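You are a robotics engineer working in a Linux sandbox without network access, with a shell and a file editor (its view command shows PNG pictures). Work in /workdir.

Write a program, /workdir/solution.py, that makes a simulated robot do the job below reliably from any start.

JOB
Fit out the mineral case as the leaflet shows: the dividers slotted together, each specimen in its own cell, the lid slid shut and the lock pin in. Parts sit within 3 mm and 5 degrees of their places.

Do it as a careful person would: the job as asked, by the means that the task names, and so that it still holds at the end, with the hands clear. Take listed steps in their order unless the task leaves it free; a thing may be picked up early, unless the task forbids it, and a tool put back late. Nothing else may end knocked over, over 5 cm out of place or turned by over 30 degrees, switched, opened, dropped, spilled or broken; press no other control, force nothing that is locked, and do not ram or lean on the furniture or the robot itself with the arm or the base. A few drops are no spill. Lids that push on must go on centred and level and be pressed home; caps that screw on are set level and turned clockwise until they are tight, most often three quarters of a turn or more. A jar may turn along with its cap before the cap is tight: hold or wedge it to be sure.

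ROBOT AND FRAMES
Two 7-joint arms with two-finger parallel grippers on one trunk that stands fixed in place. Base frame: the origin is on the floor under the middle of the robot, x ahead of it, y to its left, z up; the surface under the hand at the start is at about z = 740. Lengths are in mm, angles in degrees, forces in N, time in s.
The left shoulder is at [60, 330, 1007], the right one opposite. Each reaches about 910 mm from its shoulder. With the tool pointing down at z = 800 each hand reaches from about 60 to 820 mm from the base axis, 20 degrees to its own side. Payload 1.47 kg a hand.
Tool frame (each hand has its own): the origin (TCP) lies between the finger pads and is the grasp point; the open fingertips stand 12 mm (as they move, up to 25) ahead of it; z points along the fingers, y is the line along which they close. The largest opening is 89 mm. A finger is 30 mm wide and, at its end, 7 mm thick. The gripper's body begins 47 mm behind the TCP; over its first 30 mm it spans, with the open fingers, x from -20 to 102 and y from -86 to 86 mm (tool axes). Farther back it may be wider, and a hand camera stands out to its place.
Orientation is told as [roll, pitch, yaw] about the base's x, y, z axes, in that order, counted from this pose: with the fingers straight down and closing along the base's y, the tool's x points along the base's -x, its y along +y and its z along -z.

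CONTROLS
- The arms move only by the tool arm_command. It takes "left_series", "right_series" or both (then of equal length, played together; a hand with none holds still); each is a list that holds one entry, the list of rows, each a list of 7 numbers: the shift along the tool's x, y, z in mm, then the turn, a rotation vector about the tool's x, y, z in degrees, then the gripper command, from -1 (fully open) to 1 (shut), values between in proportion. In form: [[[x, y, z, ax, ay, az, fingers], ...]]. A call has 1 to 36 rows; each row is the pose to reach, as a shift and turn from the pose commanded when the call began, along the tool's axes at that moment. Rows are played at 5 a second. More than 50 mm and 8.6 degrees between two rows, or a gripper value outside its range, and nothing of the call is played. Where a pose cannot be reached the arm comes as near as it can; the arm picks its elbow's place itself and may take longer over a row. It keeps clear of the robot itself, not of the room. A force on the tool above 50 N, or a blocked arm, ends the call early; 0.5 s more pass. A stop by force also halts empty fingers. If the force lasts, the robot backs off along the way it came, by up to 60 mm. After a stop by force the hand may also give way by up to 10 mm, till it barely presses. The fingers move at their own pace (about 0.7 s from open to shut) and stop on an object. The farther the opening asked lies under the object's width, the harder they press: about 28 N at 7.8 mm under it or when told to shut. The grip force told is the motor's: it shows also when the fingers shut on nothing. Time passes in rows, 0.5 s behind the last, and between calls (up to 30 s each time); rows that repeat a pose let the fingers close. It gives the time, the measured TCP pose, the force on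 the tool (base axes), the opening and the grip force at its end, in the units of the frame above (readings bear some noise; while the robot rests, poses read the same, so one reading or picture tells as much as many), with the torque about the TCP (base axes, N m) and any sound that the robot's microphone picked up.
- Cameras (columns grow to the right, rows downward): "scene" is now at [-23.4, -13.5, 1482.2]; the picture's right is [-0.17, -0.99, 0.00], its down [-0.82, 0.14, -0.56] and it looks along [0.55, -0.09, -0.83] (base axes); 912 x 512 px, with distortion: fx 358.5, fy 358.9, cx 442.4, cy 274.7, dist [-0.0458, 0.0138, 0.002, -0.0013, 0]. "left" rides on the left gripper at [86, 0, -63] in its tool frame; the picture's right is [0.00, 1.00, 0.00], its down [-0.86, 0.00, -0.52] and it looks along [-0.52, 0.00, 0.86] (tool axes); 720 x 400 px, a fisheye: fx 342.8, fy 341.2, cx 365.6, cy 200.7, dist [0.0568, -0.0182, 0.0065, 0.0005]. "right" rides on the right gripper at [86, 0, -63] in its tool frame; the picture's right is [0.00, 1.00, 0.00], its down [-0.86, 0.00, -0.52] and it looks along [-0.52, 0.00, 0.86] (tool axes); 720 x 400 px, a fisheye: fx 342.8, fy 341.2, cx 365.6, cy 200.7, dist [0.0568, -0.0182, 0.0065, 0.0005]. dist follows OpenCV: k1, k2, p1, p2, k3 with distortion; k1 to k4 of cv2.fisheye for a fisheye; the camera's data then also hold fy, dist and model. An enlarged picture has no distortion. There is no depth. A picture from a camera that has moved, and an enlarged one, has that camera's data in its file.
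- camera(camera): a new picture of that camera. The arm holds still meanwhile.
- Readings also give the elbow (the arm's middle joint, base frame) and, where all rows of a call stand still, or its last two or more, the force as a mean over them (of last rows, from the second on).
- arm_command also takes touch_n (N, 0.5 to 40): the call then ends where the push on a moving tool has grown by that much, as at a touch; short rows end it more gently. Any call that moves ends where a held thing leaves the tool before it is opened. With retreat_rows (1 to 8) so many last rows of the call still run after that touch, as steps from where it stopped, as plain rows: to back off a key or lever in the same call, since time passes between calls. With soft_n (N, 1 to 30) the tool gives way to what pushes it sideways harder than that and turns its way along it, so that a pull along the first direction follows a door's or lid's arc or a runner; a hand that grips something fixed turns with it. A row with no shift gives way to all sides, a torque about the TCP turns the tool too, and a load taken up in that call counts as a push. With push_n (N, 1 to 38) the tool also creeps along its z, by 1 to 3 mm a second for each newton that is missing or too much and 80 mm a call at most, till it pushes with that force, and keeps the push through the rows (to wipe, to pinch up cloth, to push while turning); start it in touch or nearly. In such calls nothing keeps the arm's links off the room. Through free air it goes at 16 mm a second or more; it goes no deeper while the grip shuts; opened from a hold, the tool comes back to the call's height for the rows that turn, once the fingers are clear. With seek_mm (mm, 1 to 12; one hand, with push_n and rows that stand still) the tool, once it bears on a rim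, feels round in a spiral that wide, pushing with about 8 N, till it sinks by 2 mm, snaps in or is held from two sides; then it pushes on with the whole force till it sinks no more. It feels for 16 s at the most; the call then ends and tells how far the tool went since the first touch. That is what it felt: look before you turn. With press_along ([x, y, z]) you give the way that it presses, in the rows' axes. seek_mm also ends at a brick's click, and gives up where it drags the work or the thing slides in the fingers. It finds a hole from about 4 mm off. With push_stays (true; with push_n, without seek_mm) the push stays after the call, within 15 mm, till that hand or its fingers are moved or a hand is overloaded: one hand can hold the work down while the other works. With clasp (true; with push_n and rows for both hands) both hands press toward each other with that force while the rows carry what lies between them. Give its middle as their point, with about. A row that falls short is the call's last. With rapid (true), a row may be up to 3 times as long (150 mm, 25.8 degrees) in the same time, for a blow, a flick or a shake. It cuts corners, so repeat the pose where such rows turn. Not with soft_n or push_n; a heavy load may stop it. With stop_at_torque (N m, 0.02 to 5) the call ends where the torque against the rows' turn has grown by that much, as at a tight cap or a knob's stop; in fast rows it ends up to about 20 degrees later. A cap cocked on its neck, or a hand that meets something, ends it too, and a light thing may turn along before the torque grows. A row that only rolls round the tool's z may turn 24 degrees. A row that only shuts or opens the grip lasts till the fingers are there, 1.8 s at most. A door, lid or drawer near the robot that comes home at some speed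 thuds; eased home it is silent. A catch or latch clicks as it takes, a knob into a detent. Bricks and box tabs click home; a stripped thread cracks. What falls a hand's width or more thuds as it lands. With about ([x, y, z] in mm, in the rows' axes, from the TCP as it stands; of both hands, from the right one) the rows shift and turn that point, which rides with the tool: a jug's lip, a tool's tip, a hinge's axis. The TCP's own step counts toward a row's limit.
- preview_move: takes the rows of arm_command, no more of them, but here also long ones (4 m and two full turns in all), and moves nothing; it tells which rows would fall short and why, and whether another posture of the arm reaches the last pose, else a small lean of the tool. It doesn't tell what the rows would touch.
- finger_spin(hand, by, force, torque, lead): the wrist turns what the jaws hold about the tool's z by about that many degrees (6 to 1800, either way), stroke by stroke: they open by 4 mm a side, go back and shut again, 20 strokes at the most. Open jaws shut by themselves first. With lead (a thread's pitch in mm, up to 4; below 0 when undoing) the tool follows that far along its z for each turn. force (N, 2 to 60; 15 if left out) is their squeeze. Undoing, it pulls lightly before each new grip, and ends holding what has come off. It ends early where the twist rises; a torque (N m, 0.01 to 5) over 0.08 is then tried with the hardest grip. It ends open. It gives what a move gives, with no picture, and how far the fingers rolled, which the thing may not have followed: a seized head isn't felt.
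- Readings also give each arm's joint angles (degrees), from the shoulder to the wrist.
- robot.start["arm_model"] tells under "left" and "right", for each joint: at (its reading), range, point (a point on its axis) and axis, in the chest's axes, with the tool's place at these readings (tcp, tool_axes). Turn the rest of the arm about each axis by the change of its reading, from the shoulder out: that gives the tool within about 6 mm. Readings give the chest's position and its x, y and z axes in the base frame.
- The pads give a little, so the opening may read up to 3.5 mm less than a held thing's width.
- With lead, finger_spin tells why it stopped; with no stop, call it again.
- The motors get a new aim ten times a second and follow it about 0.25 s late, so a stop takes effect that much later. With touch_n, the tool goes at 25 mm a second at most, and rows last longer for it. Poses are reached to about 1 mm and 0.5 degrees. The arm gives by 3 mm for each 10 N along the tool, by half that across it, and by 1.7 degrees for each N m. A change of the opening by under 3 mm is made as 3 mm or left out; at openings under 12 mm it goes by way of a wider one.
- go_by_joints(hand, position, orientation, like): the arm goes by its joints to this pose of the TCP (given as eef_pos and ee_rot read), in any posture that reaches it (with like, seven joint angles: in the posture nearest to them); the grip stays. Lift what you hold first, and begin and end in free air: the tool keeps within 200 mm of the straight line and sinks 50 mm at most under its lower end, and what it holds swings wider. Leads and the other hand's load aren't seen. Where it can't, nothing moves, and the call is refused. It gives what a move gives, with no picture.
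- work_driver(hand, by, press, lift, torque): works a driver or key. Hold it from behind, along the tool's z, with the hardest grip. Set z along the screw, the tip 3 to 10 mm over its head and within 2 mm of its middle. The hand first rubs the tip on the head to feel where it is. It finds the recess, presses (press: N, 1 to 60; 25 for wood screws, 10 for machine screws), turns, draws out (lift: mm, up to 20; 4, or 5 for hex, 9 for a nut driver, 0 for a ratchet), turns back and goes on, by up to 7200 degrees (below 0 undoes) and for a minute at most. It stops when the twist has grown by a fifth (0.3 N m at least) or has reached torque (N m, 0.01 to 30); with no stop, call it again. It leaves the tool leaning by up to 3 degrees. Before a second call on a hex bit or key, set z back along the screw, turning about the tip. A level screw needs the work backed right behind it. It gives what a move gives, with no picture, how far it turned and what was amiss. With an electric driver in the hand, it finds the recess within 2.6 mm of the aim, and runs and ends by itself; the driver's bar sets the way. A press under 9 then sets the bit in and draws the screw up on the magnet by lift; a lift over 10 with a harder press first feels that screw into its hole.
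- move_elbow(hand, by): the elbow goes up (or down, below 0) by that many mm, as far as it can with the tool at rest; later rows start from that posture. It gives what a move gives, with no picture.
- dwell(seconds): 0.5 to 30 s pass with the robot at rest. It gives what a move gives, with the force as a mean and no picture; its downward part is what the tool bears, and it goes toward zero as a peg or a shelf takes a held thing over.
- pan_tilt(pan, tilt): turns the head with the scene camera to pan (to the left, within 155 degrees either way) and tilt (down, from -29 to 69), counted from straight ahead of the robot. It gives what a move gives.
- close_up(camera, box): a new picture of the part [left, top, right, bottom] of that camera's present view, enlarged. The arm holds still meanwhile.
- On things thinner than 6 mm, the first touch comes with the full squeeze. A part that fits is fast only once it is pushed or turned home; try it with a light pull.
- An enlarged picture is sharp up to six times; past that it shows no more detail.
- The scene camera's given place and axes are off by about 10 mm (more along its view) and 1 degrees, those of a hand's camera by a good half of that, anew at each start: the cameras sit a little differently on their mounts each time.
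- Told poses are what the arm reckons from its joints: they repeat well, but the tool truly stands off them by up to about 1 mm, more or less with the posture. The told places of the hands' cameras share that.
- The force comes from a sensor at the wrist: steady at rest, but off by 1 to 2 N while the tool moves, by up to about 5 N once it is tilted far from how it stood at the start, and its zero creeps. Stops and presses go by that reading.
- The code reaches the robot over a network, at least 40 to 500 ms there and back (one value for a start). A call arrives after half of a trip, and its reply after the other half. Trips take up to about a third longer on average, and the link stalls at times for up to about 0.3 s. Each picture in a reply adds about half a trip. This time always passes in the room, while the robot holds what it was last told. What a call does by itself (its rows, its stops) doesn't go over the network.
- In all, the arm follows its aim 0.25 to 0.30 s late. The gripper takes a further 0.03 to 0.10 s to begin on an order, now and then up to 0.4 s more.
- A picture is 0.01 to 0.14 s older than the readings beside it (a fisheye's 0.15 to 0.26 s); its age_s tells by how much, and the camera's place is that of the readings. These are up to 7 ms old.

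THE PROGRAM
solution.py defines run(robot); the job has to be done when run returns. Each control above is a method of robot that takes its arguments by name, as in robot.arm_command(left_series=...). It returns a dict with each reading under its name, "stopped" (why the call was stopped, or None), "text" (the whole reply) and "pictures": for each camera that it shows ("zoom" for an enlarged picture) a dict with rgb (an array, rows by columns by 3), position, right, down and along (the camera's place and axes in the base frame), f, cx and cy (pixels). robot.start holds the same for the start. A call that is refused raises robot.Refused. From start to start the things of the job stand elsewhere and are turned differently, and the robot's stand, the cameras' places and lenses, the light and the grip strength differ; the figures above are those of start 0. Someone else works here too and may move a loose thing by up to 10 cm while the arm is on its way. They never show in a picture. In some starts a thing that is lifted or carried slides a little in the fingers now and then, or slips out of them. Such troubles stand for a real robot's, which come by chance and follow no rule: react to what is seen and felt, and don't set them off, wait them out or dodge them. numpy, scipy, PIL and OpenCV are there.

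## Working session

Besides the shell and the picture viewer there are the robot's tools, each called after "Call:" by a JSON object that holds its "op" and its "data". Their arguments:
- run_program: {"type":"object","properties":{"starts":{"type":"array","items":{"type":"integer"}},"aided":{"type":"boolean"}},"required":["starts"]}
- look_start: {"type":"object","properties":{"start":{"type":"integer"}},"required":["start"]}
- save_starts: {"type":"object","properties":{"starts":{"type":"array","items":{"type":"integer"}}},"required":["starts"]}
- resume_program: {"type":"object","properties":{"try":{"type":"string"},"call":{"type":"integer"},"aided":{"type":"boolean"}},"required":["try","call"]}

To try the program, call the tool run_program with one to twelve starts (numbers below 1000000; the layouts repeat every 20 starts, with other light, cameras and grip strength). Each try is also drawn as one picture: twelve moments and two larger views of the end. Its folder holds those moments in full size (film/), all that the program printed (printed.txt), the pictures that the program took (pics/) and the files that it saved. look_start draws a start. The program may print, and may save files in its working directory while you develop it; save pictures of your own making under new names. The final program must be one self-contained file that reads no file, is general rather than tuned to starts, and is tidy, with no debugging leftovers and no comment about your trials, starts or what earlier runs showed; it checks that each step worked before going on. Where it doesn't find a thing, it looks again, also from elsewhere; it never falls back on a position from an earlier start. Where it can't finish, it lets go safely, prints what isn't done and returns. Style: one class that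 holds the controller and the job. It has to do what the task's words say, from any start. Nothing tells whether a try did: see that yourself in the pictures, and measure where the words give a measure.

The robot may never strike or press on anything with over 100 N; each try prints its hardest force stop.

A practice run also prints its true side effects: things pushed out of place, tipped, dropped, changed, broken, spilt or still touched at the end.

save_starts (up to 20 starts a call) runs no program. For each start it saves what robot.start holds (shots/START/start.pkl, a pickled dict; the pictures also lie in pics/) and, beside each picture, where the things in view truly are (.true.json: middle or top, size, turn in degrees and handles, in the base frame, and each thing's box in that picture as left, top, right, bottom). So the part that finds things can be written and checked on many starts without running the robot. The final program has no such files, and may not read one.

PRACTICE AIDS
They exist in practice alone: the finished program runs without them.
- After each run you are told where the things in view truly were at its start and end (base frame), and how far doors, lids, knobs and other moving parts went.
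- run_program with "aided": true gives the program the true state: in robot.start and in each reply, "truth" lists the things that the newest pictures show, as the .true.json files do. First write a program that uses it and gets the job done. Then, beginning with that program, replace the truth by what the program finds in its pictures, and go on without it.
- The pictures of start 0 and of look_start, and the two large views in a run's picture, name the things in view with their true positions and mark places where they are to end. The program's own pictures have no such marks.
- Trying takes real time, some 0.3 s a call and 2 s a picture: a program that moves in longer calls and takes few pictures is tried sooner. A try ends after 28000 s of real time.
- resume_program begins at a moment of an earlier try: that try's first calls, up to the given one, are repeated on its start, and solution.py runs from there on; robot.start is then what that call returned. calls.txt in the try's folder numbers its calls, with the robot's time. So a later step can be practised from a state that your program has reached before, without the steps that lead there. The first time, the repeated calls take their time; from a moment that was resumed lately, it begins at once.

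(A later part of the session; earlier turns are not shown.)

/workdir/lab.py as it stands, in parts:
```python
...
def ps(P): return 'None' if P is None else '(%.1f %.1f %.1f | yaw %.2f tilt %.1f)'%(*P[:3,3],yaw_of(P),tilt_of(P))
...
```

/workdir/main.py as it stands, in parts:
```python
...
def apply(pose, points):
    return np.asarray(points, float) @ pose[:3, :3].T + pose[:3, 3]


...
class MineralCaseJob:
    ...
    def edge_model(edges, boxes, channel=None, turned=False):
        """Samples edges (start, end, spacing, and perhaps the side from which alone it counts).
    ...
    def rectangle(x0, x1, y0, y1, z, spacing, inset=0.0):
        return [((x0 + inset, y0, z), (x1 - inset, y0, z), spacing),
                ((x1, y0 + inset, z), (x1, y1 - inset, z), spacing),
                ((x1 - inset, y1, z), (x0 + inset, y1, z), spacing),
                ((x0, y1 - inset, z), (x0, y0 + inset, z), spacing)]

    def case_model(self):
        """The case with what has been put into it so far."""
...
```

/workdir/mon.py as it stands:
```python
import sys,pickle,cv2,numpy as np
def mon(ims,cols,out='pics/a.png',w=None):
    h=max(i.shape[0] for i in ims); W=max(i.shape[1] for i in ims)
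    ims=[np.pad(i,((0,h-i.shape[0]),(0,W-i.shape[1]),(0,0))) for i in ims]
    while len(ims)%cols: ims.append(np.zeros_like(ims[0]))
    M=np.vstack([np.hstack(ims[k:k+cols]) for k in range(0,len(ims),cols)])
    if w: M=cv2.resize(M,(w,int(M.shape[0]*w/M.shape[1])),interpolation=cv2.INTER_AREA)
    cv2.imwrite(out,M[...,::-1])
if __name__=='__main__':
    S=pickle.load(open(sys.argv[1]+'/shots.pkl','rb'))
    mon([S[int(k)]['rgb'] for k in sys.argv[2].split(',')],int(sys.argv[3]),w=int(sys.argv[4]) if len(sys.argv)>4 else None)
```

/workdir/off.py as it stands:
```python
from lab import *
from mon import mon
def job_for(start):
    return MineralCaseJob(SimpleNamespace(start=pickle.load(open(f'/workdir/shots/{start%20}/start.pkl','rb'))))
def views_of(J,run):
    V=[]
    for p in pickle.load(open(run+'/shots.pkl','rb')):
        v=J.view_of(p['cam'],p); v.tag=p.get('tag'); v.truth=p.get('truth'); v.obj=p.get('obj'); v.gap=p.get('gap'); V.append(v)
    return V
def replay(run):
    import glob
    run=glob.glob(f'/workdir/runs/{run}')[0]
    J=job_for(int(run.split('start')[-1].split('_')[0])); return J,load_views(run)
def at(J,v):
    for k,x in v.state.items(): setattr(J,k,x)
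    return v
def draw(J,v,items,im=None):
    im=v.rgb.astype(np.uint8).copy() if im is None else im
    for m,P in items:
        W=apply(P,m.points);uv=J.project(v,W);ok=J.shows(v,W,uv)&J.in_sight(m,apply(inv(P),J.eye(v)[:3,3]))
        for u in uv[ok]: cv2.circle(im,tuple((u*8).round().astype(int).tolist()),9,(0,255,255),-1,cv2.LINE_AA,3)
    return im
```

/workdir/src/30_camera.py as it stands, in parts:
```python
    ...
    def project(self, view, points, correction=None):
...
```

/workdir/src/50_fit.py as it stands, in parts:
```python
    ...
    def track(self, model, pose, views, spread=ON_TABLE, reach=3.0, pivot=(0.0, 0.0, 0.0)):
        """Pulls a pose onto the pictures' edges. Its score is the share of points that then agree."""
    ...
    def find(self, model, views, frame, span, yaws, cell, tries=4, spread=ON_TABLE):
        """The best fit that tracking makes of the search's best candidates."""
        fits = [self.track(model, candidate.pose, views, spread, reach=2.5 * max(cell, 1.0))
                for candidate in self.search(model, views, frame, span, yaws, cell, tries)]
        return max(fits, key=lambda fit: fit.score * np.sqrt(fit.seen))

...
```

```bash
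cd /workdir && W=150 ./lg 019_start8 "'malachite',\) after" 2000 | grep -v '^#' | grep -v -e 'left 0.0' -e SURVEY -e 'refit_case' | sed -E 's/track |find |moved //g' | head -150
```

```text
   ===== place_specimen ('malachite',) after call 249 real 500
   inspect (670.9 233.3 742.2 | yaw -95.74 tilt 0.0) [ 3.3 -4.9  2.2  0.   0.  -0. ] score 0.88/129
   held_specimen (672.9 233.7 757.2 | yaw -91.14 tilt 0.3) [-0.6  2.   0.  -0.   0.   4.5] score 0.56/59
   held_specimen (671.9 235.0 757.2 | yaw -95.31 tilt 0.3) [-1.9  0.8  0.  -0.   0.   0.3] score 1.00/62
   held_specimen (585.8 -125.4 797.4 | yaw -88.01 tilt 0.1) [-0.1 -0.1  0.  -0.  -0.   0. ] score 0.95/62
   feel place_specimen left 4.0
   ===== place_specimen ('quartz',) after call 269 real 532
   inspect (655.3 313.8 742.0 | yaw 118.28 tilt 0.0) [ 2.1  6.   2.   0.   0.  -0.1] score 0.88/129
   feel set_down left 4.9
   inspect (476.9 30.1 741.9 | yaw 121.19 tilt 0.0) [1.6 2.6 1.9 0.  0.  2.9] score 0.88/129
   held_specimen (475.8 28.7 756.5 | yaw 120.46 tilt 0.2) [-0.3  1.4  0.1 -0.   0.  -1. ] score 0.61/59
   held_specimen (475.5 27.2 756.3 | yaw 124.42 tilt 0.2) [-1.5  2.5  0.  -0.   0.   3. ] score 1.00/60
   held_specimen (587.8 -179.6 798.9 | yaw -88.63 tilt 0.1) [-0.1 -0.1 -0.  -0.   0.   0.1] score 0.98/60
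   feel place_specimen left 3.8
   ===== place_specimen ('garnet',) after call 305 real 589
   inspect (695.0 -135.8 742.1 | yaw -154.36 tilt 0.0) [ 6.  -3.   2.1  0.   0.   0.4] score 0.88/130
   held_specimen (697.3 -137.5 756.4 | yaw -154.18 tilt 0.1) [-1.6  2.1  0.   0.   0.   0.4] score 1.00/61
   held_specimen (592.1 -233.8 799.1 | yaw -88.85 tilt 0.3) [-0.4  0.5 -0.   0.   0.  -0.9] score 0.92/62
   feel place_specimen left 6.9
   held_specimen (592.0 -231.6 799.8 | yaw -86.12 tilt 0.2) [-1.1  0.5  1.   0.   0.   1.7] score 0.74/61
   held_specimen (590.8 -231.8 795.6 | yaw -86.16 tilt 0.2) [-1.  -0.6 -3.2 -0.   0.   1.7] score 0.97/67
   feel place_specimen left 3.5
   ===== place_specimen ('lapis',) after call 332 real 625
   inspect (388.3 -32.4 742.2 | yaw 173.61 tilt 0.0) [4.7 0.2 2.2 0.  0.  0.1] score 0.88/130
   held_specimen (386.7 -34.4 757.1 | yaw 173.91 tilt 0.3) [ 0.6  2.1  0.2  0.  -0.   0.3] score 1.00/57
   held_specimen (531.3 -75.1 799.8 | yaw -88.12 tilt 0.4) [-0.  -0.1 -0.   0.   0.   0.1] score 0.95/57
   feel place_specimen left 1.7
   held_specimen (532.9 -72.6 799.1 | yaw -87.09 tilt 0.2) [ 0.1 -0.1 -0.5  0.  -0.   1.1] score 0.96/57
   feel place_specimen left 1.6
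   held_specimen (532.3 -72.3 798.3 | yaw -87.21 tilt 0.4) [ 0.1 -0.1 -0.5  0.  -0.   1. ] score 0.98/58
   feel place_specimen left 2.4
   feel set_down left 4.2
   survey (536.3 -158.2 740.0 | yaw -88.17 tilt 0.0) [ 0.4 -0.1  0.   0.   0.  -0.1] score 0.91/1617
   inspect (388.5 -32.3 742.1 | yaw 175.09 tilt 0.0) [4.6 0.2 2.1 0.  0.  0.3] score 0.90/129
   held_specimen (389.7 -33.7 756.2 | yaw 175.09 tilt 0.2) [-0.4  2.1 -0.1  0.  -0.   0.1] score 0.93/59
   held_specimen (531.9 -74.0 799.4 | yaw -88.09 tilt 0.0) [-0.  -0.  -0.1 -0.  -0.   0.1] score 0.93/59
   feel place_specimen left 3.9
   ===== place_specimen ('calcite',) after call 395 real 726
   inspect (676.1 22.7 742.5 | yaw -65.78 tilt 0.0) [-2.  -4.5  2.5  0.   0.  -0.1] score 1.00/129
   held_specimen (678.0 23.1 758.0 | yaw -66.34 tilt 0.3) [ 0.5  1.5  0.3  0.   0.  -0.6] score 1.00/57
   TROUBLE it was lost on the way
   survey (536.3 -158.2 740.0 | yaw -88.17 tilt 0.0) [ 0.5  0.4  0.   0.   0.  -0.1] score 0.90/1618
   inspect (678.3 23.4 742.5 | yaw -66.07 tilt 0.0) [-1.9 -4.5  2.5  0.   0.  -0.1] score 1.00/129
   held_specimen (679.5 24.3 757.3 | yaw -67.16 tilt 0.3) [-0.2  1.5  0.3 -0.   0.  -0.8] score 1.00/58
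   held_specimen (534.9 -127.5 798.8 | yaw -87.88 tilt 0.3) [-0.3 -0.   0.3 -0.   0.   0. ] score 0.88/58
   feel place_specimen left 4.2
   ===== place_specimen ('obsidian',) after call 442 real 799
   inspect (560.6 83.1 742.1 | yaw -102.78 tilt 0.0) [ 1.  -4.4  2.1  0.   0.   0.2] score 1.00/129
   held_specimen (562.1 82.8 757.0 | yaw -103.77 tilt 0.3) [ 0.7  2.1  0.5  0.   0.  -1. ] score 1.00/57
   held_specimen (537.1 -181.0 799.4 | yaw -87.99 tilt 0.2) [-0.1 -0.1  0.1  0.  -0.   0. ] score 0.86/57
   feel place_specimen left 3.8
   ===== place_specimen ('sulphur',) after call 466 real 835
   inspect (393.1 231.0 742.1 | yaw -100.14 tilt 0.0) [ 1.4 -3.2  2.1  0.   0.   0.1] score 1.00/130
   held_specimen (395.1 231.1 756.0 | yaw -101.44 tilt 0.2) [-0.6  1.6 -0.5  0.  -0.  -1.4] score 1.00/59
   held_specimen (536.8 -235.5 798.8 | yaw -88.35 tilt 0.2) [-0.  -0.1 -0.1  0.  -0.  -0.1] score 0.95/59
   feel place_specimen left 4.5
   ===== place_specimen ('amethyst',) after call 486 real 863
   inspect (469.3 130.8 741.8 | yaw -29.89 tilt 0.0) [-1.6 -1.4  1.8  0.   0.   0.1] score 0.98/129
   held_specimen (469.7 132.8 756.9 | yaw -29.49 tilt 0.3) [-0.7  1.6 -0.  -0.  -0.   0.6] score 1.00/59
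   held_specimen (479.5 -74.4 799.6 | yaw -87.97 tilt 0.4) [-0.  -0.1 -0.1 -0.  -0.  -0. ] score 0.97/60
   feel place_specimen left 3.9
   ===== place_specimen ('galena',) after call 506 real 891
   inspect (490.6 214.4 741.9 | yaw -134.63 tilt 0.0) [ 5.8 -0.9  1.9  0.   0.   0.1] score 0.89/129
   held_specimen (491.8 212.5 756.4 | yaw -130.22 tilt 0.3) [ 0.4  2.3 -0.3  0.   0.   4.4] score 1.00/57
   TROUBLE it was lost on the way
   survey (536.4 -158.2 740.0 | yaw -88.23 tilt 0.0) [ 0.7  0.3  0.   0.   0.  -0.1] score 0.91/1592
   inspect (490.4 210.6 742.0 | yaw -132.58 tilt 0.0) [ 5.9 -0.8  2.   0.   0.   0.1] score 0.88/129
   held_specimen (492.9 210.0 756.5 | yaw -128.03 tilt 0.1) [-0.8  2.1  0.3  0.   0.   4.3] score 1.00/59
   held_specimen (479.7 -127.7 801.6 | yaw -88.25 tilt 0.1) [-1.   0.5  1.5 -0.  -0.   0. ] score 0.95/59
   feel place_specimen left 5.4
   ===== place_specimen ('rhodonite',) after call 549 real 950
   inspect (352.3 74.2 741.9 | yaw 88.22 tilt 0.0) [0.6 3.3 1.9 0.  0.  0.1] score 0.88/129
   held_specimen (350.7 73.5 756.5 | yaw 87.61 tilt 0.2) [-1.2  1.9 -0.   0.  -0.  -0.3] score 0.80/60
   held_specimen (350.7 73.4 756.6 | yaw 87.62 tilt 0.2) [-1.3  1.9  0.   0.  -0.  -0.3] score 0.80/60
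   held_specimen (480.8 -180.6 799.4 | yaw -90.75 tilt 0.2) [-1.  -0.2  0.6 -0.  -0.  -2.6] score 0.95/62
   feel place_specimen left 4.2
   ===== place_specimen ('amazonite',) after call 569 real 985
   inspect (381.9 -166.2 741.9 | yaw -24.78 tilt 0.0) [-2.  -0.3  1.9  0.   0.   0.2] score 0.88/130
   held_specimen (379.0 -167.8 756.7 | yaw -29.00 tilt 0.0) [-1.2 -2.6  0.   0.   0.  -4.1] score 0.55/66
   held_specimen (381.3 -163.7 756.6 | yaw -28.98 tilt 0.0) [-0.8  2.1 -0.1  0.   0.  -4.1] score 1.00/59
   held_specimen (485.0 -236.1 799.1 | yaw -87.85 tilt 0.1) [-0.  -0.  -0.1  0.  -0.   0.1] score 0.97/59
   feel place_specimen left 3.5
   ===== slide_lid () after call 589 real 1010
   inspect (644.1 -453.6 740.0 | yaw -91.81 tilt 0.0) [-1.3 -0.9  0.   0.   0.   0.2] score 0.89/351
   inspect (644.2 -453.7 739.9 | yaw -91.80 tilt 0.0) [ 0.1  0.1 -0.2  0.   0.   0. ] score 0.91/351
   ===== insert_pin () after call 614 real 1077
   survey (536.2 -158.0 740.0 | yaw -88.24 tilt 0.0) [-0.   0.3  0.   0.   0.  -0.2] score 0.92/599
   find_hole (534.9 -157.8 781.5 | yaw -88.05 tilt 0.0) [-0.3 -1.   0.5  0.   0.  -0. ] score 0.80/229
   inspect (375.5 -297.8 746.6 | yaw 80.83 tilt 0.0) [-1.4  0.8 -0.4  0.   0.   0.8] score 0.96/124
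   inspect (617.1 -374.6 746.9 | yaw 85.40 tilt 0.0) [ 0.6 -2.1 -0.1  0.   0.   0. ] score 0.95/124
   feel insert_pin left 10.9
   insert_pin (617.7 -373.9 746.9 | yaw 85.71 tilt 0.0) [ 0.7 -0.6  0.   0.   0.   0.3] score 0.88/98
   insert_pin (540.0 -273.4 831.1 | yaw -87.99 tilt 89.9) [ 0.1  0.1  0.   0.   0.  -0.2] score 0.98/90
   feel press_pin left 5.5
   END s [51, 0, 17]; s [-3, 0, 17]; s [-58, 0, 17]; l [-3, -28, 17]; l [-3, 27, 17]; pyr [1, -1, 15] 0; mal [0, 0, 15] 0; qua [0, 0, 15] 0; gar [0, -awk: warning: escape sequence `\)' treated as plain `)'
```

```bash
cd /workdir && cat > t11.py <<'E'
from off import *
J,V=replay('019_start8')
print([(n,v.by,v.step[1]) for n,v in V.items() if v.camera!='scene' and 90<n<200])
ns=[n for n,v in V.items() if v.by=='align' and 90<n<160][:6]
mon([V[n].rgb.astype(np.uint8) for n in ns],3,w=1600)
E
python3 t11.py
```

```text
[(97, 'align', (2,)), (105, 'inspect', (3,)), (112, 'align', (3,)), (117, 'align', (3,)), (124, 'inspect', (4,)), (131, 'align', (4,)), (136, 'align', (4,)), (147, 'inspect', ('pyrite',)), (153, 'pick_specimen', ('pyrite',)), (156, 'align', ('pyrite',)), (163, 'align', ('pyrite',)), (169, 'align', ('pyrite',)), (191, 'inspect', ('pyrite',)), (197, 'pick_specimen', ('pyrite',))]
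```

View /workdir/pics/a.png

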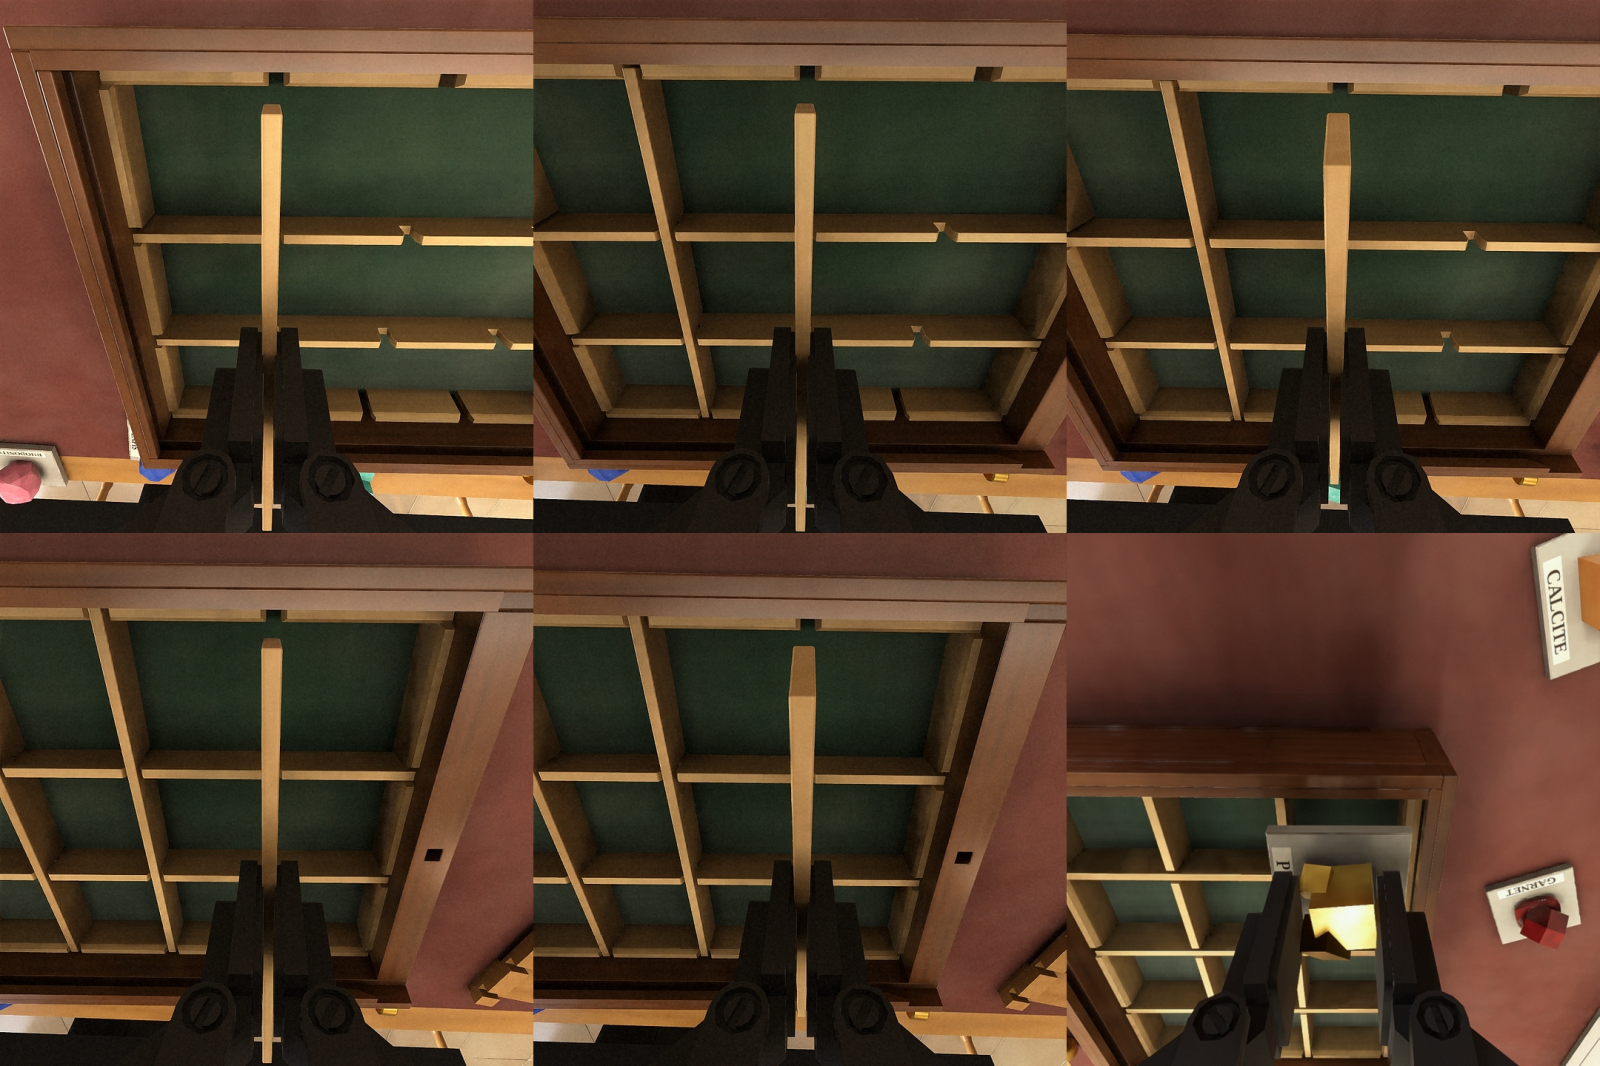

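```bash
cd /workdir && cat > t11.py <<'E'
from off import *
J,V=replay('019_start8')
ns=[n for n,v in V.items() if v.by=='inspect' and v.step[0]=='place_specimen']
print([a for a in V[ns[0]].truth if 'specimen' in a['name']][:3])
ims=[]
for n in (ns[0],ns[-1]):
    v=at(J,V[n]); m=J.models['specimen']
    f=J.find(m,[v],J.loose[v.step[1][0]][0],22.,np.arange(-20,21,4),1.0,spread=ON_TABLE); print(ps(f.pose),f.score)
    box=J.edge_model(J.rectangle(-23.5,23.5,-23.5,23.5,4,3,0)+J.rectangle(-23.5,23.5,-23.5,23.5,0,3,0),[])
    im=draw(J,v,[(box,f.pose)]); uv=J.project(v,apply(f.pose,box.points)); lo=(uv.min(0)-25).astype(int).clip(0); hi=(uv.max(0)+25).astype(int)
    ims.append(cv2.resize(im[lo[1]:hi[1],lo[0]:hi[0]],None,fx=1.7,fy=1.7,interpolation=cv2.INTER_CUBIC))
for n in (153,156):
    v=V[n]; im=v.rgb.astype(np.uint8)
    ims.append(im if n==153 else cv2.resize(im[360:620,230:510],None,fx=2.6,fy=2.6,interpolation=cv2.INTER_CUBIC))
mon(ims,2)
E
python3 t11.py
```

```text
[{'name': 'pyrite specimen', 'centre': [427.0, 339.0, 755.0], 'size': [47.0, 47.0, 30.0], 'yaw': 51.0, 'tilt': 0, 'foot_top_z': [740.0, 770.0]}, {'name': 'malachite specimen', 'centre': [670.0, 235.0, 755.0], 'size': [47.0, 47.0, 29.0], 'yaw': -96.0, 'tilt': 0, 'foot_top_z': [740.0, 769.0]}, {'name': 'quartz specimen', 'centre': [656.0, 312.0, 755.0], 'size': [47.0, 47.0, 31.0], 'yaw': 118.0, 'tilt': 0, 'foot_top_z': [740.0, 771.0]}]
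(429.0 340.6 740.0 | yaw 50.61 tilt 0.0) 0.5846153846153846
(382.3 -166.7 740.0 | yaw -24.77 tilt 0.0) 0.6076923076923076
```

View /workdir/pics/a.png

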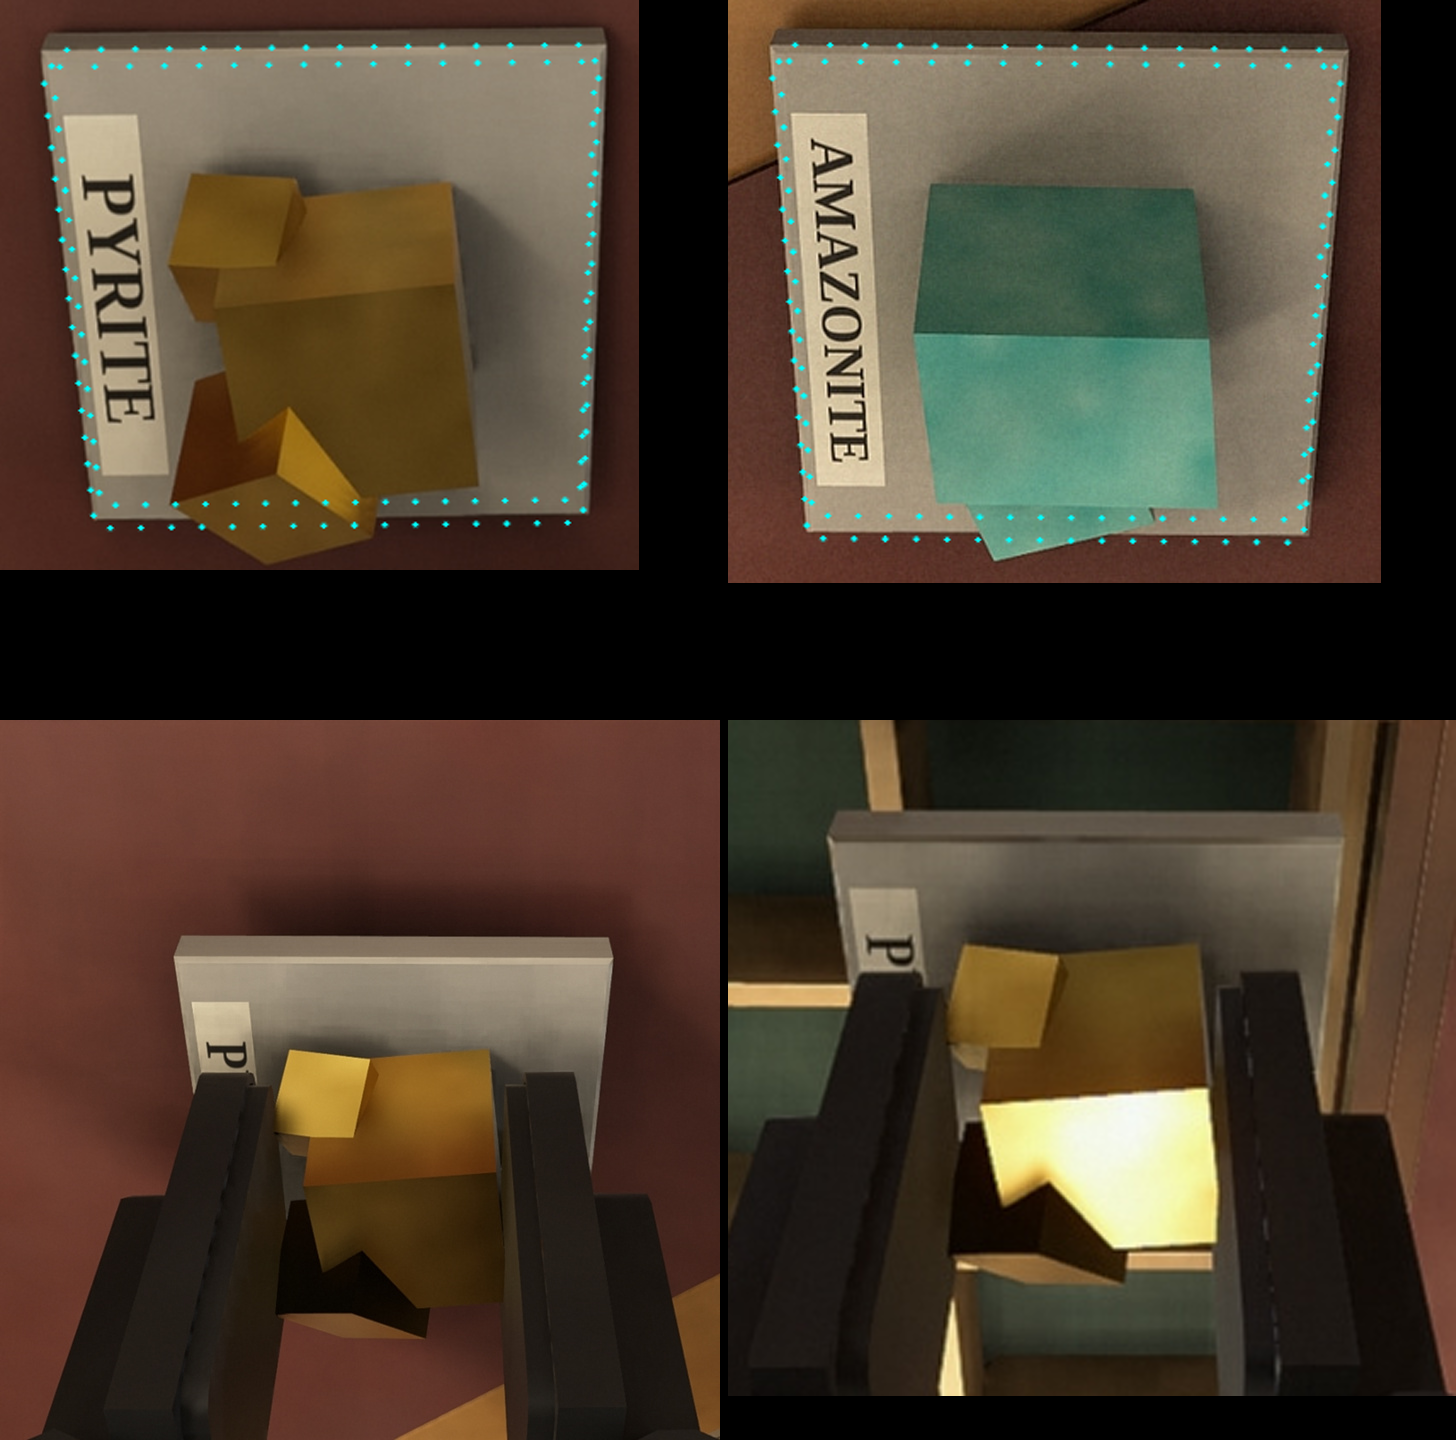

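```bash
cd /workdir && grep -B3 -A2 'TROUBLE it was lost' runs/019_start8/log.txt | cut -c1-420; echo; W=200 ./lg 019_start3 "'quartz',. after" 50 | grep -v SURVEY
```

```text
#215 t370.9  left=11 touch_n=3.0 -> [582.2, -77.0, 806.5] [0.3, 0.0, -87.6] F[-0.2, 0.5, 0.8] gap 25.2 q[51, 50, -20, 73, 17, 60, 122] STOP stopped in row 3 (left hand): the force on the tool changed by as much as was asked; the commanded pose now lies on the row's line, as far along as the tool got EX ["stopped in row 3 (left hand): the force on the tool changed by as much as was asked; the commanded pose now lies o
   feel place_specimen left 15.2
#216 t377.7  left=31 -> [420.0, 342.7, 824.8] [-0.1, 0.2, 49.9] F[-0.3, 0.3, 0.1] gap 0.0 q[16, -6, -18, 150, -3, 36, -130] STOP stopped in row 31 (left hand): the held thing left the tool; the commanded pose is now the measured one EX ['stopped in row 31 (left hand): the held thing left the tool; the commanded pose is now the measured one']
   TROUBLE it was lost on the way
#217 t379.1  left=3 -> [419.9, 342.6, 825.0] [-0.1, 0.2, 49.9] F[-0.2, 0.2, 0.2] gap 8.0 q[16, -6, -18, 150, -3, 36, -130]  
#218 t380.8  left=5 -> [420.1, 342.8, 884.8] [-0.1, 0.2, 49.9] F[-0.3, 0.1, -0.1] gap 8.0 q[15, -15, -17, 146, -6, 48, -128]  
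--
#408 close_up left
   track held_specimen (678.0 23.1 758.0 | yaw -66.34 tilt 0.3) moved [ 0.5  1.5  0.3  0.   0.  -0.6] score 1.00/57
#409 t669.6  left=11 -> [641.8, -15.7, 844.9] [-0.1, 0.1, -71.2] F[-0.3, 0.4, 0.1] gap 0.0 q[27, 49, 6, 64, -5, 67, 142] STOP stopped in row 5 (left hand): the held thing left the tool; the commanded pose is now the measured one EX ['stopped in row 5 (left hand): the held thing left the tool; the commanded pose is now the measured one']
   TROUBLE it was lost on the way
#410 t671.1  left=3 -> [641.9, -15.6, 844.8] [-0.1, 0.1, -71.2] F[-0.3, 0.5, 0.0] gap 8.0 q[27, 50, 6, 64, -4, 67, 142]  
#411 t672.7  left=5 -> [641.5, -15.3, 905.0] [-0.1, 0.1, -71.2] F[-0.3, 0.3, 0.1] gap 8.0 q[28, 47, 5, 58, -4, 75, 141]  
--
#515 close_up right
   track held_specimen (491.8 212.5 756.4 | yaw -130.22 tilt 0.3) moved [ 0.4  2.3 -0.3  0.   0.   4.4] score 1.00/57
#516 t823.3  right=16 -> [491.3, 196.0, 846.2] [-0.2, 0.1, -132.8] F[0.2, 0.3, 0.0] gap 0.0 q[42, 51, 15, 63, -12, 68, 9] STOP stopped in row 4 (right hand): the held thing left the tool; the commanded pose is now the measured one EX ['stopped in row 4 (right hand): the held thing left the tool; the commanded pose is now the measured one']
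   TROUBLE it was lost on the way
#517 t824.7  right=3 -> [491.2, 196.1, 845.8] [-0.2, 0.1, -132.8] F[0.3, 0.3, -0.2] gap 8.0 q[42, 51, 15, 63, -12, 68, 9]  
#518 t826.4  right=5 -> [491.3, 195.5, 905.6] [-0.3, 0.0, -132.8] F[0.2, -0.3, -0.5] gap 8.0 q[42, 49, 16, 56, -12, 76, 8]  

   ===== place_specimen ('quartz',) after call 176 real 350
#177 t321.9  right=7 -> [555.6, 29.6, 842.4] [-0.1, 0.2, -97.2] F[0.4, -0.2, 0.1] gap 45.6  
#179 close_up right
   find inspect (549.8 28.2 742.0 | yaw -97.66 tilt 0.0) moved [ 1.9 -3.   2.   0.   0.  -0. ] score 0.88/130
#180 t326.9  right=14 -> [550.5, 29.1, 844.0] [0.0, -0.3, -7.9] F[0.1, -0.2, 0.3] gap 45.6  
#182 close_up right
   find inspect (551.6 29.5 742.0 | yaw -7.66 tilt 0.0) moved [ 1.6  1.5  0.   0.   0.  -0. ] score 0.88/129
#183 t331.5  right=12 -> [554.6, 30.4, 844.9] [-0.2, 0.0, -97.6] F[0.3, 0.1, 0.2] gap 45.6  
#185 close_up right
   find inspect (549.8 28.1 742.0 | yaw -97.68 tilt 0.0) moved [ 1.6 -1.6 -0.   0.   0.  -0. ] score 0.88/130
#186 t336.1  right=11 -> [399.4, -330.9, 998.7] [-0.2, 0.1, 179.8] F[0.1, 0.1, 0.0] gap 45.6  
#187 t337.7 go_by_joints hand=right position=[250.0, -560.0, 1050.0] -> [249.5, -561.4, 1050.0] [-0.1, 0.1, 179.8] F[0.2, -0.5, -0.1] gap 45.6  
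#188 close_up scene
#189 close_up scene
#190 close_up scene
#191 close_up scene
#192 close_up scene
#193 close_up scene
   find survey (434.9 -238.5 740.0 | yaw -86.09 tilt 0.0) moved [-0.  -0.2  0.   0.   0.   0. ] score 0.90/1804
#194 camera scene
#195 camera scene
#196 t348.4 go_by_joints hand=right position=[400.0, -330.0, 1000.0] -> [399.9, -330.2, 1000.0] [0.2, -0.1, 179.9] F[0.6, 0.1, 0.0] gap 45.6  
#197 t352.4  right=12 -> [554.6, 30.7, 843.6] [-0.1, 0.4, -97.5] F[0.0, 0.0, 0.1] gap 45.6  
#199 close_up right
   find inspect (550.2 29.5 742.1 | yaw -97.65 tilt 0.0) moved [ 0.6 -2.8  2.1  0.   0.  -0.1] score 1.00/130
#200 t354.9  right=2 -> [553.2, 28.7, 804.4] [0.0, -0.1, -97.5] F[0.2, 0.1, 0.2] gap 45.6  
#201 t357.0  right=7 touch_n=5.0 -> [553.0, 28.6, 778.7] [0.0, -0.1, -97.5] F[0.2, 0.0, 0.1] gap 45.6  
   feel grasp left 0.0
#202 t358.7  right=3 -> [553.0, 28.7, 778.9] [0.0, -0.1, -97.5] F[0.3, 0.0, -0.2] gap 0.0  
   TROUBLE the fingers missed it
#203 t360.2  right=3 -> [553.0, 28.7, 778.9] [0.0, -0.1, -97.5] F[0.2, 0.0, 0.0] gap 8.1  
#204 t361.9  right=5 -> [552.8, 28.3, 838.5] [0.0, 0.0, -97.6] F[0.4, 0.1, -0.1] gap 8.1  
#205 t365.1  right=12 -> [400.3, -331.0, 1000.2] [0.0, 0.1, 180.0] F[0.5, -0.5, 0.0] gap 8.1  
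#206 t367.5 go_by_joints hand=right position=[250.0, -560.0, 1050.0] -> [250.7, -559.3, 1049.2] [0.1, -0.1, -179.9] F[0.0, 0.0, 0.3] gap 8.1  
#207 close_up scene
#208 close_up scene
#209 close_up scene
#210 close_up scene
#211 close_up scene
#212 close_up scene
   find survey (434.9 -238.5 740.0 | yaw -86.09 tilt 0.0) moved [ 0.  -0.2  0.   0.   0.   0. ] score 0.90/1804
#213 camera scene
#214 camera scene
#215 t378.3 go_by_joints hand=right position=[400.0, -330.0, 1000.0] -> [399.7, -330.7, 999.8] [0.0, 0.1, -179.8] F[0.2, -0.1, 0.2] gap 8.1  
#216 t381.4  right=12 -> [601.1, 54.5, 841.6] [0.0, 0.0, -99.8] F[0.6, 0.2, 0.3] gap 45.9  
#218 close_up right
   find inspect (594.1 53.0 742.2 | yaw -99.51 tilt 0.0) moved [ 2.9 -3.2  2.2  0.   0.   0.1] score 0.88/129
#219 t386.2  right=13 -> [595.0, 54.7, 844.5] [0.1, -0.2, -9.6] F[0.3, -0.2, 0.0] gap 45.9  
```

```bash
cd /workdir && W=175 ./lg 019_start8 "'lapis',. after" 32 | grep -v SURVEY; cat > t11.py <<'E'
from off import *
J,V=replay('019_start8')
ims=[]
for n,v in V.items():
    if v.step==('place_specimen',('lapis',)) and v.by=='align':
        at(J,v); C=J.track(J.case_model(),J.case,[v],FLAT_ON_TABLE,2.5).pose
        print(n,ps(C),[(a['centre'],a['yaw']) for a in v.truth if 'case' in a['name'] or 'lapis' in a['name']])
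        ims.append(draw(J,v,[(J.case_model(),C)]))
J,V=replay('019_start3')
mon(ims[:2]+[V[179].rgb.astype(np.uint8),V[182].rgb.astype(np.uint8)],2)
E
python3 t11.py
```

```text
   ===== place_specimen ('lapis',) after call 332 real 625
#333 t557.1  right=14 -> [394.1, -33.9, 841.2] [0.1, 0.2, 173.6] F[0.3, 0.3, -0.4] gap 46.4  
#335 close_up right
   find inspect (388.3 -32.4 742.2 | yaw 173.61 tilt 0.0) moved [4.7 0.2 2.2 0.  0.  0.1] score 0.88/130
#336 t559.5  right=2 -> [387.1, -35.4, 804.3] [0.1, 0.2, 173.6] F[0.1, 0.2, -0.5] gap 46.4  
#337 t561.6  right=7 touch_n=5.0 -> [386.8, -35.3, 778.8] [0.1, -0.3, 173.6] F[0.0, -0.2, -0.5] gap 46.4  
   feel grasp left 0.0
#338 t563.2  right=3 -> [386.9, -35.2, 778.8] [0.1, -0.3, 173.6] F[0.4, 0.2, -0.1] gap 24.4  
#339 t564.4  right=3 -> [386.7, -35.5, 793.6] [0.1, -0.3, 173.6] F[0.1, 0.4, -0.9] gap 24.4  
#341 close_up right
   track held_specimen (386.7 -34.4 757.1 | yaw 173.91 tilt 0.3) moved [ 0.6  2.1  0.2  0.  -0.   0.3] score 1.00/57
#342 t569.7  right=17 -> [532.1, -75.0, 836.5] [0.3, 0.2, -88.5] F[0.0, 0.4, -0.5] gap 24.4  
#344 close_up right
   track refit_case (536.2 -157.9 740.6 | yaw -88.04 tilt 0.0) moved [-0.5  0.7  0.6  0.   0.  -0. ] score 0.86/322
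   track held_specimen (531.3 -75.1 799.8 | yaw -88.12 tilt 0.4) moved [-0.  -0.1 -0.   0.   0.   0.1] score 0.95/57
#345 t571.8  right=1 -> [533.7, -72.5, 833.1] [-0.2, -0.3, -88.5] F[0.1, 0.6, -0.9] gap 24.4  
#346 t573.6  right=6 touch_n=4.0 -> [534.2, -72.8, 808.9] [-0.2, -0.3, -88.5] F[0.4, 0.6, -0.7] gap 24.4  
   feel place_specimen left 0.0
#347 t575.8  right=7 touch_n=3.0 -> [533.5, -73.9, 800.1] [-0.2, -0.3, -88.5] F[0.3, -0.3, -0.8] gap 24.4 STOP r7 dF as much as was asked; the commanded pose now lies on the r
   feel place_specimen left 1.7
#348 t577.2  right=4 -> [533.7, -72.6, 836.7] [0.0, 0.3, -88.5] F[-0.2, 0.0, -1.0] gap 24.4  
#350 close_up right
   track refit_case (536.2 -157.9 740.3 | yaw -88.05 tilt 0.0) moved [-0.   0.   0.3  0.   0.  -0. ] score 0.88/298
   track held_specimen (532.9 -72.6 799.1 | yaw -87.09 tilt 0.2) moved [ 0.1 -0.1 -0.5  0.  -0.   1.1] score 0.96/57
#351 t579.4  right=1 -> [533.5, -72.6, 832.8] [-0.1, -0.2, -89.3] F[0.4, 0.8, -0.6] gap 24.4  
#352 t581.2  right=6 touch_n=4.0 -> [533.7, -72.4, 808.9] [-0.1, -0.2, -89.3] F[0.4, 0.0, -0.9] gap 24.4  
   feel place_specimen left 0.0
#353 t583.4  right=7 touch_n=3.0 -> [534.5, -73.8, 799.7] [0.0, -0.3, -89.2] F[0.5, -1.4, -1.5] gap 23.9 STOP r7 dF as much as was asked; the commanded pose now lies on the ro
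   feel place_specimen left 1.6
#354 t584.8  right=4 -> [533.1, -71.6, 836.4] [0.2, 0.3, -89.7] F[0.5, 0.4, -0.9] gap 23.9  
#356 close_up right
   track refit_case (536.4 -157.8 740.3 | yaw -88.03 tilt 0.0) moved [-0.1  0.2  0.3  0.   0.   0. ] score 0.89/297
344 (536.2 -157.9 740.6 | yaw -88.04 tilt 0.0) [([536.0, -158.0, 765.0], -88.0), ([531.0, -73.0, 812.0], -88.0)]
350 (536.2 -157.9 740.3 | yaw -88.05 tilt 0.0) [([536.0, -158.0, 765.0], -88.0), ([533.0, -71.0, 811.0], -88.0)]
356 (536.4 -157.8 740.3 | yaw -88.03 tilt 0.0) [([536.0, -158.0, 765.0], -88.0), ([532.0, -70.0, 811.0], -89.0)]
387 (536.1 -157.8 740.4 | yaw -88.08 tilt 0.0) [([536.0, -158.0, 765.0], -88.0), ([532.0, -74.0, 811.0], -89.0)]
```

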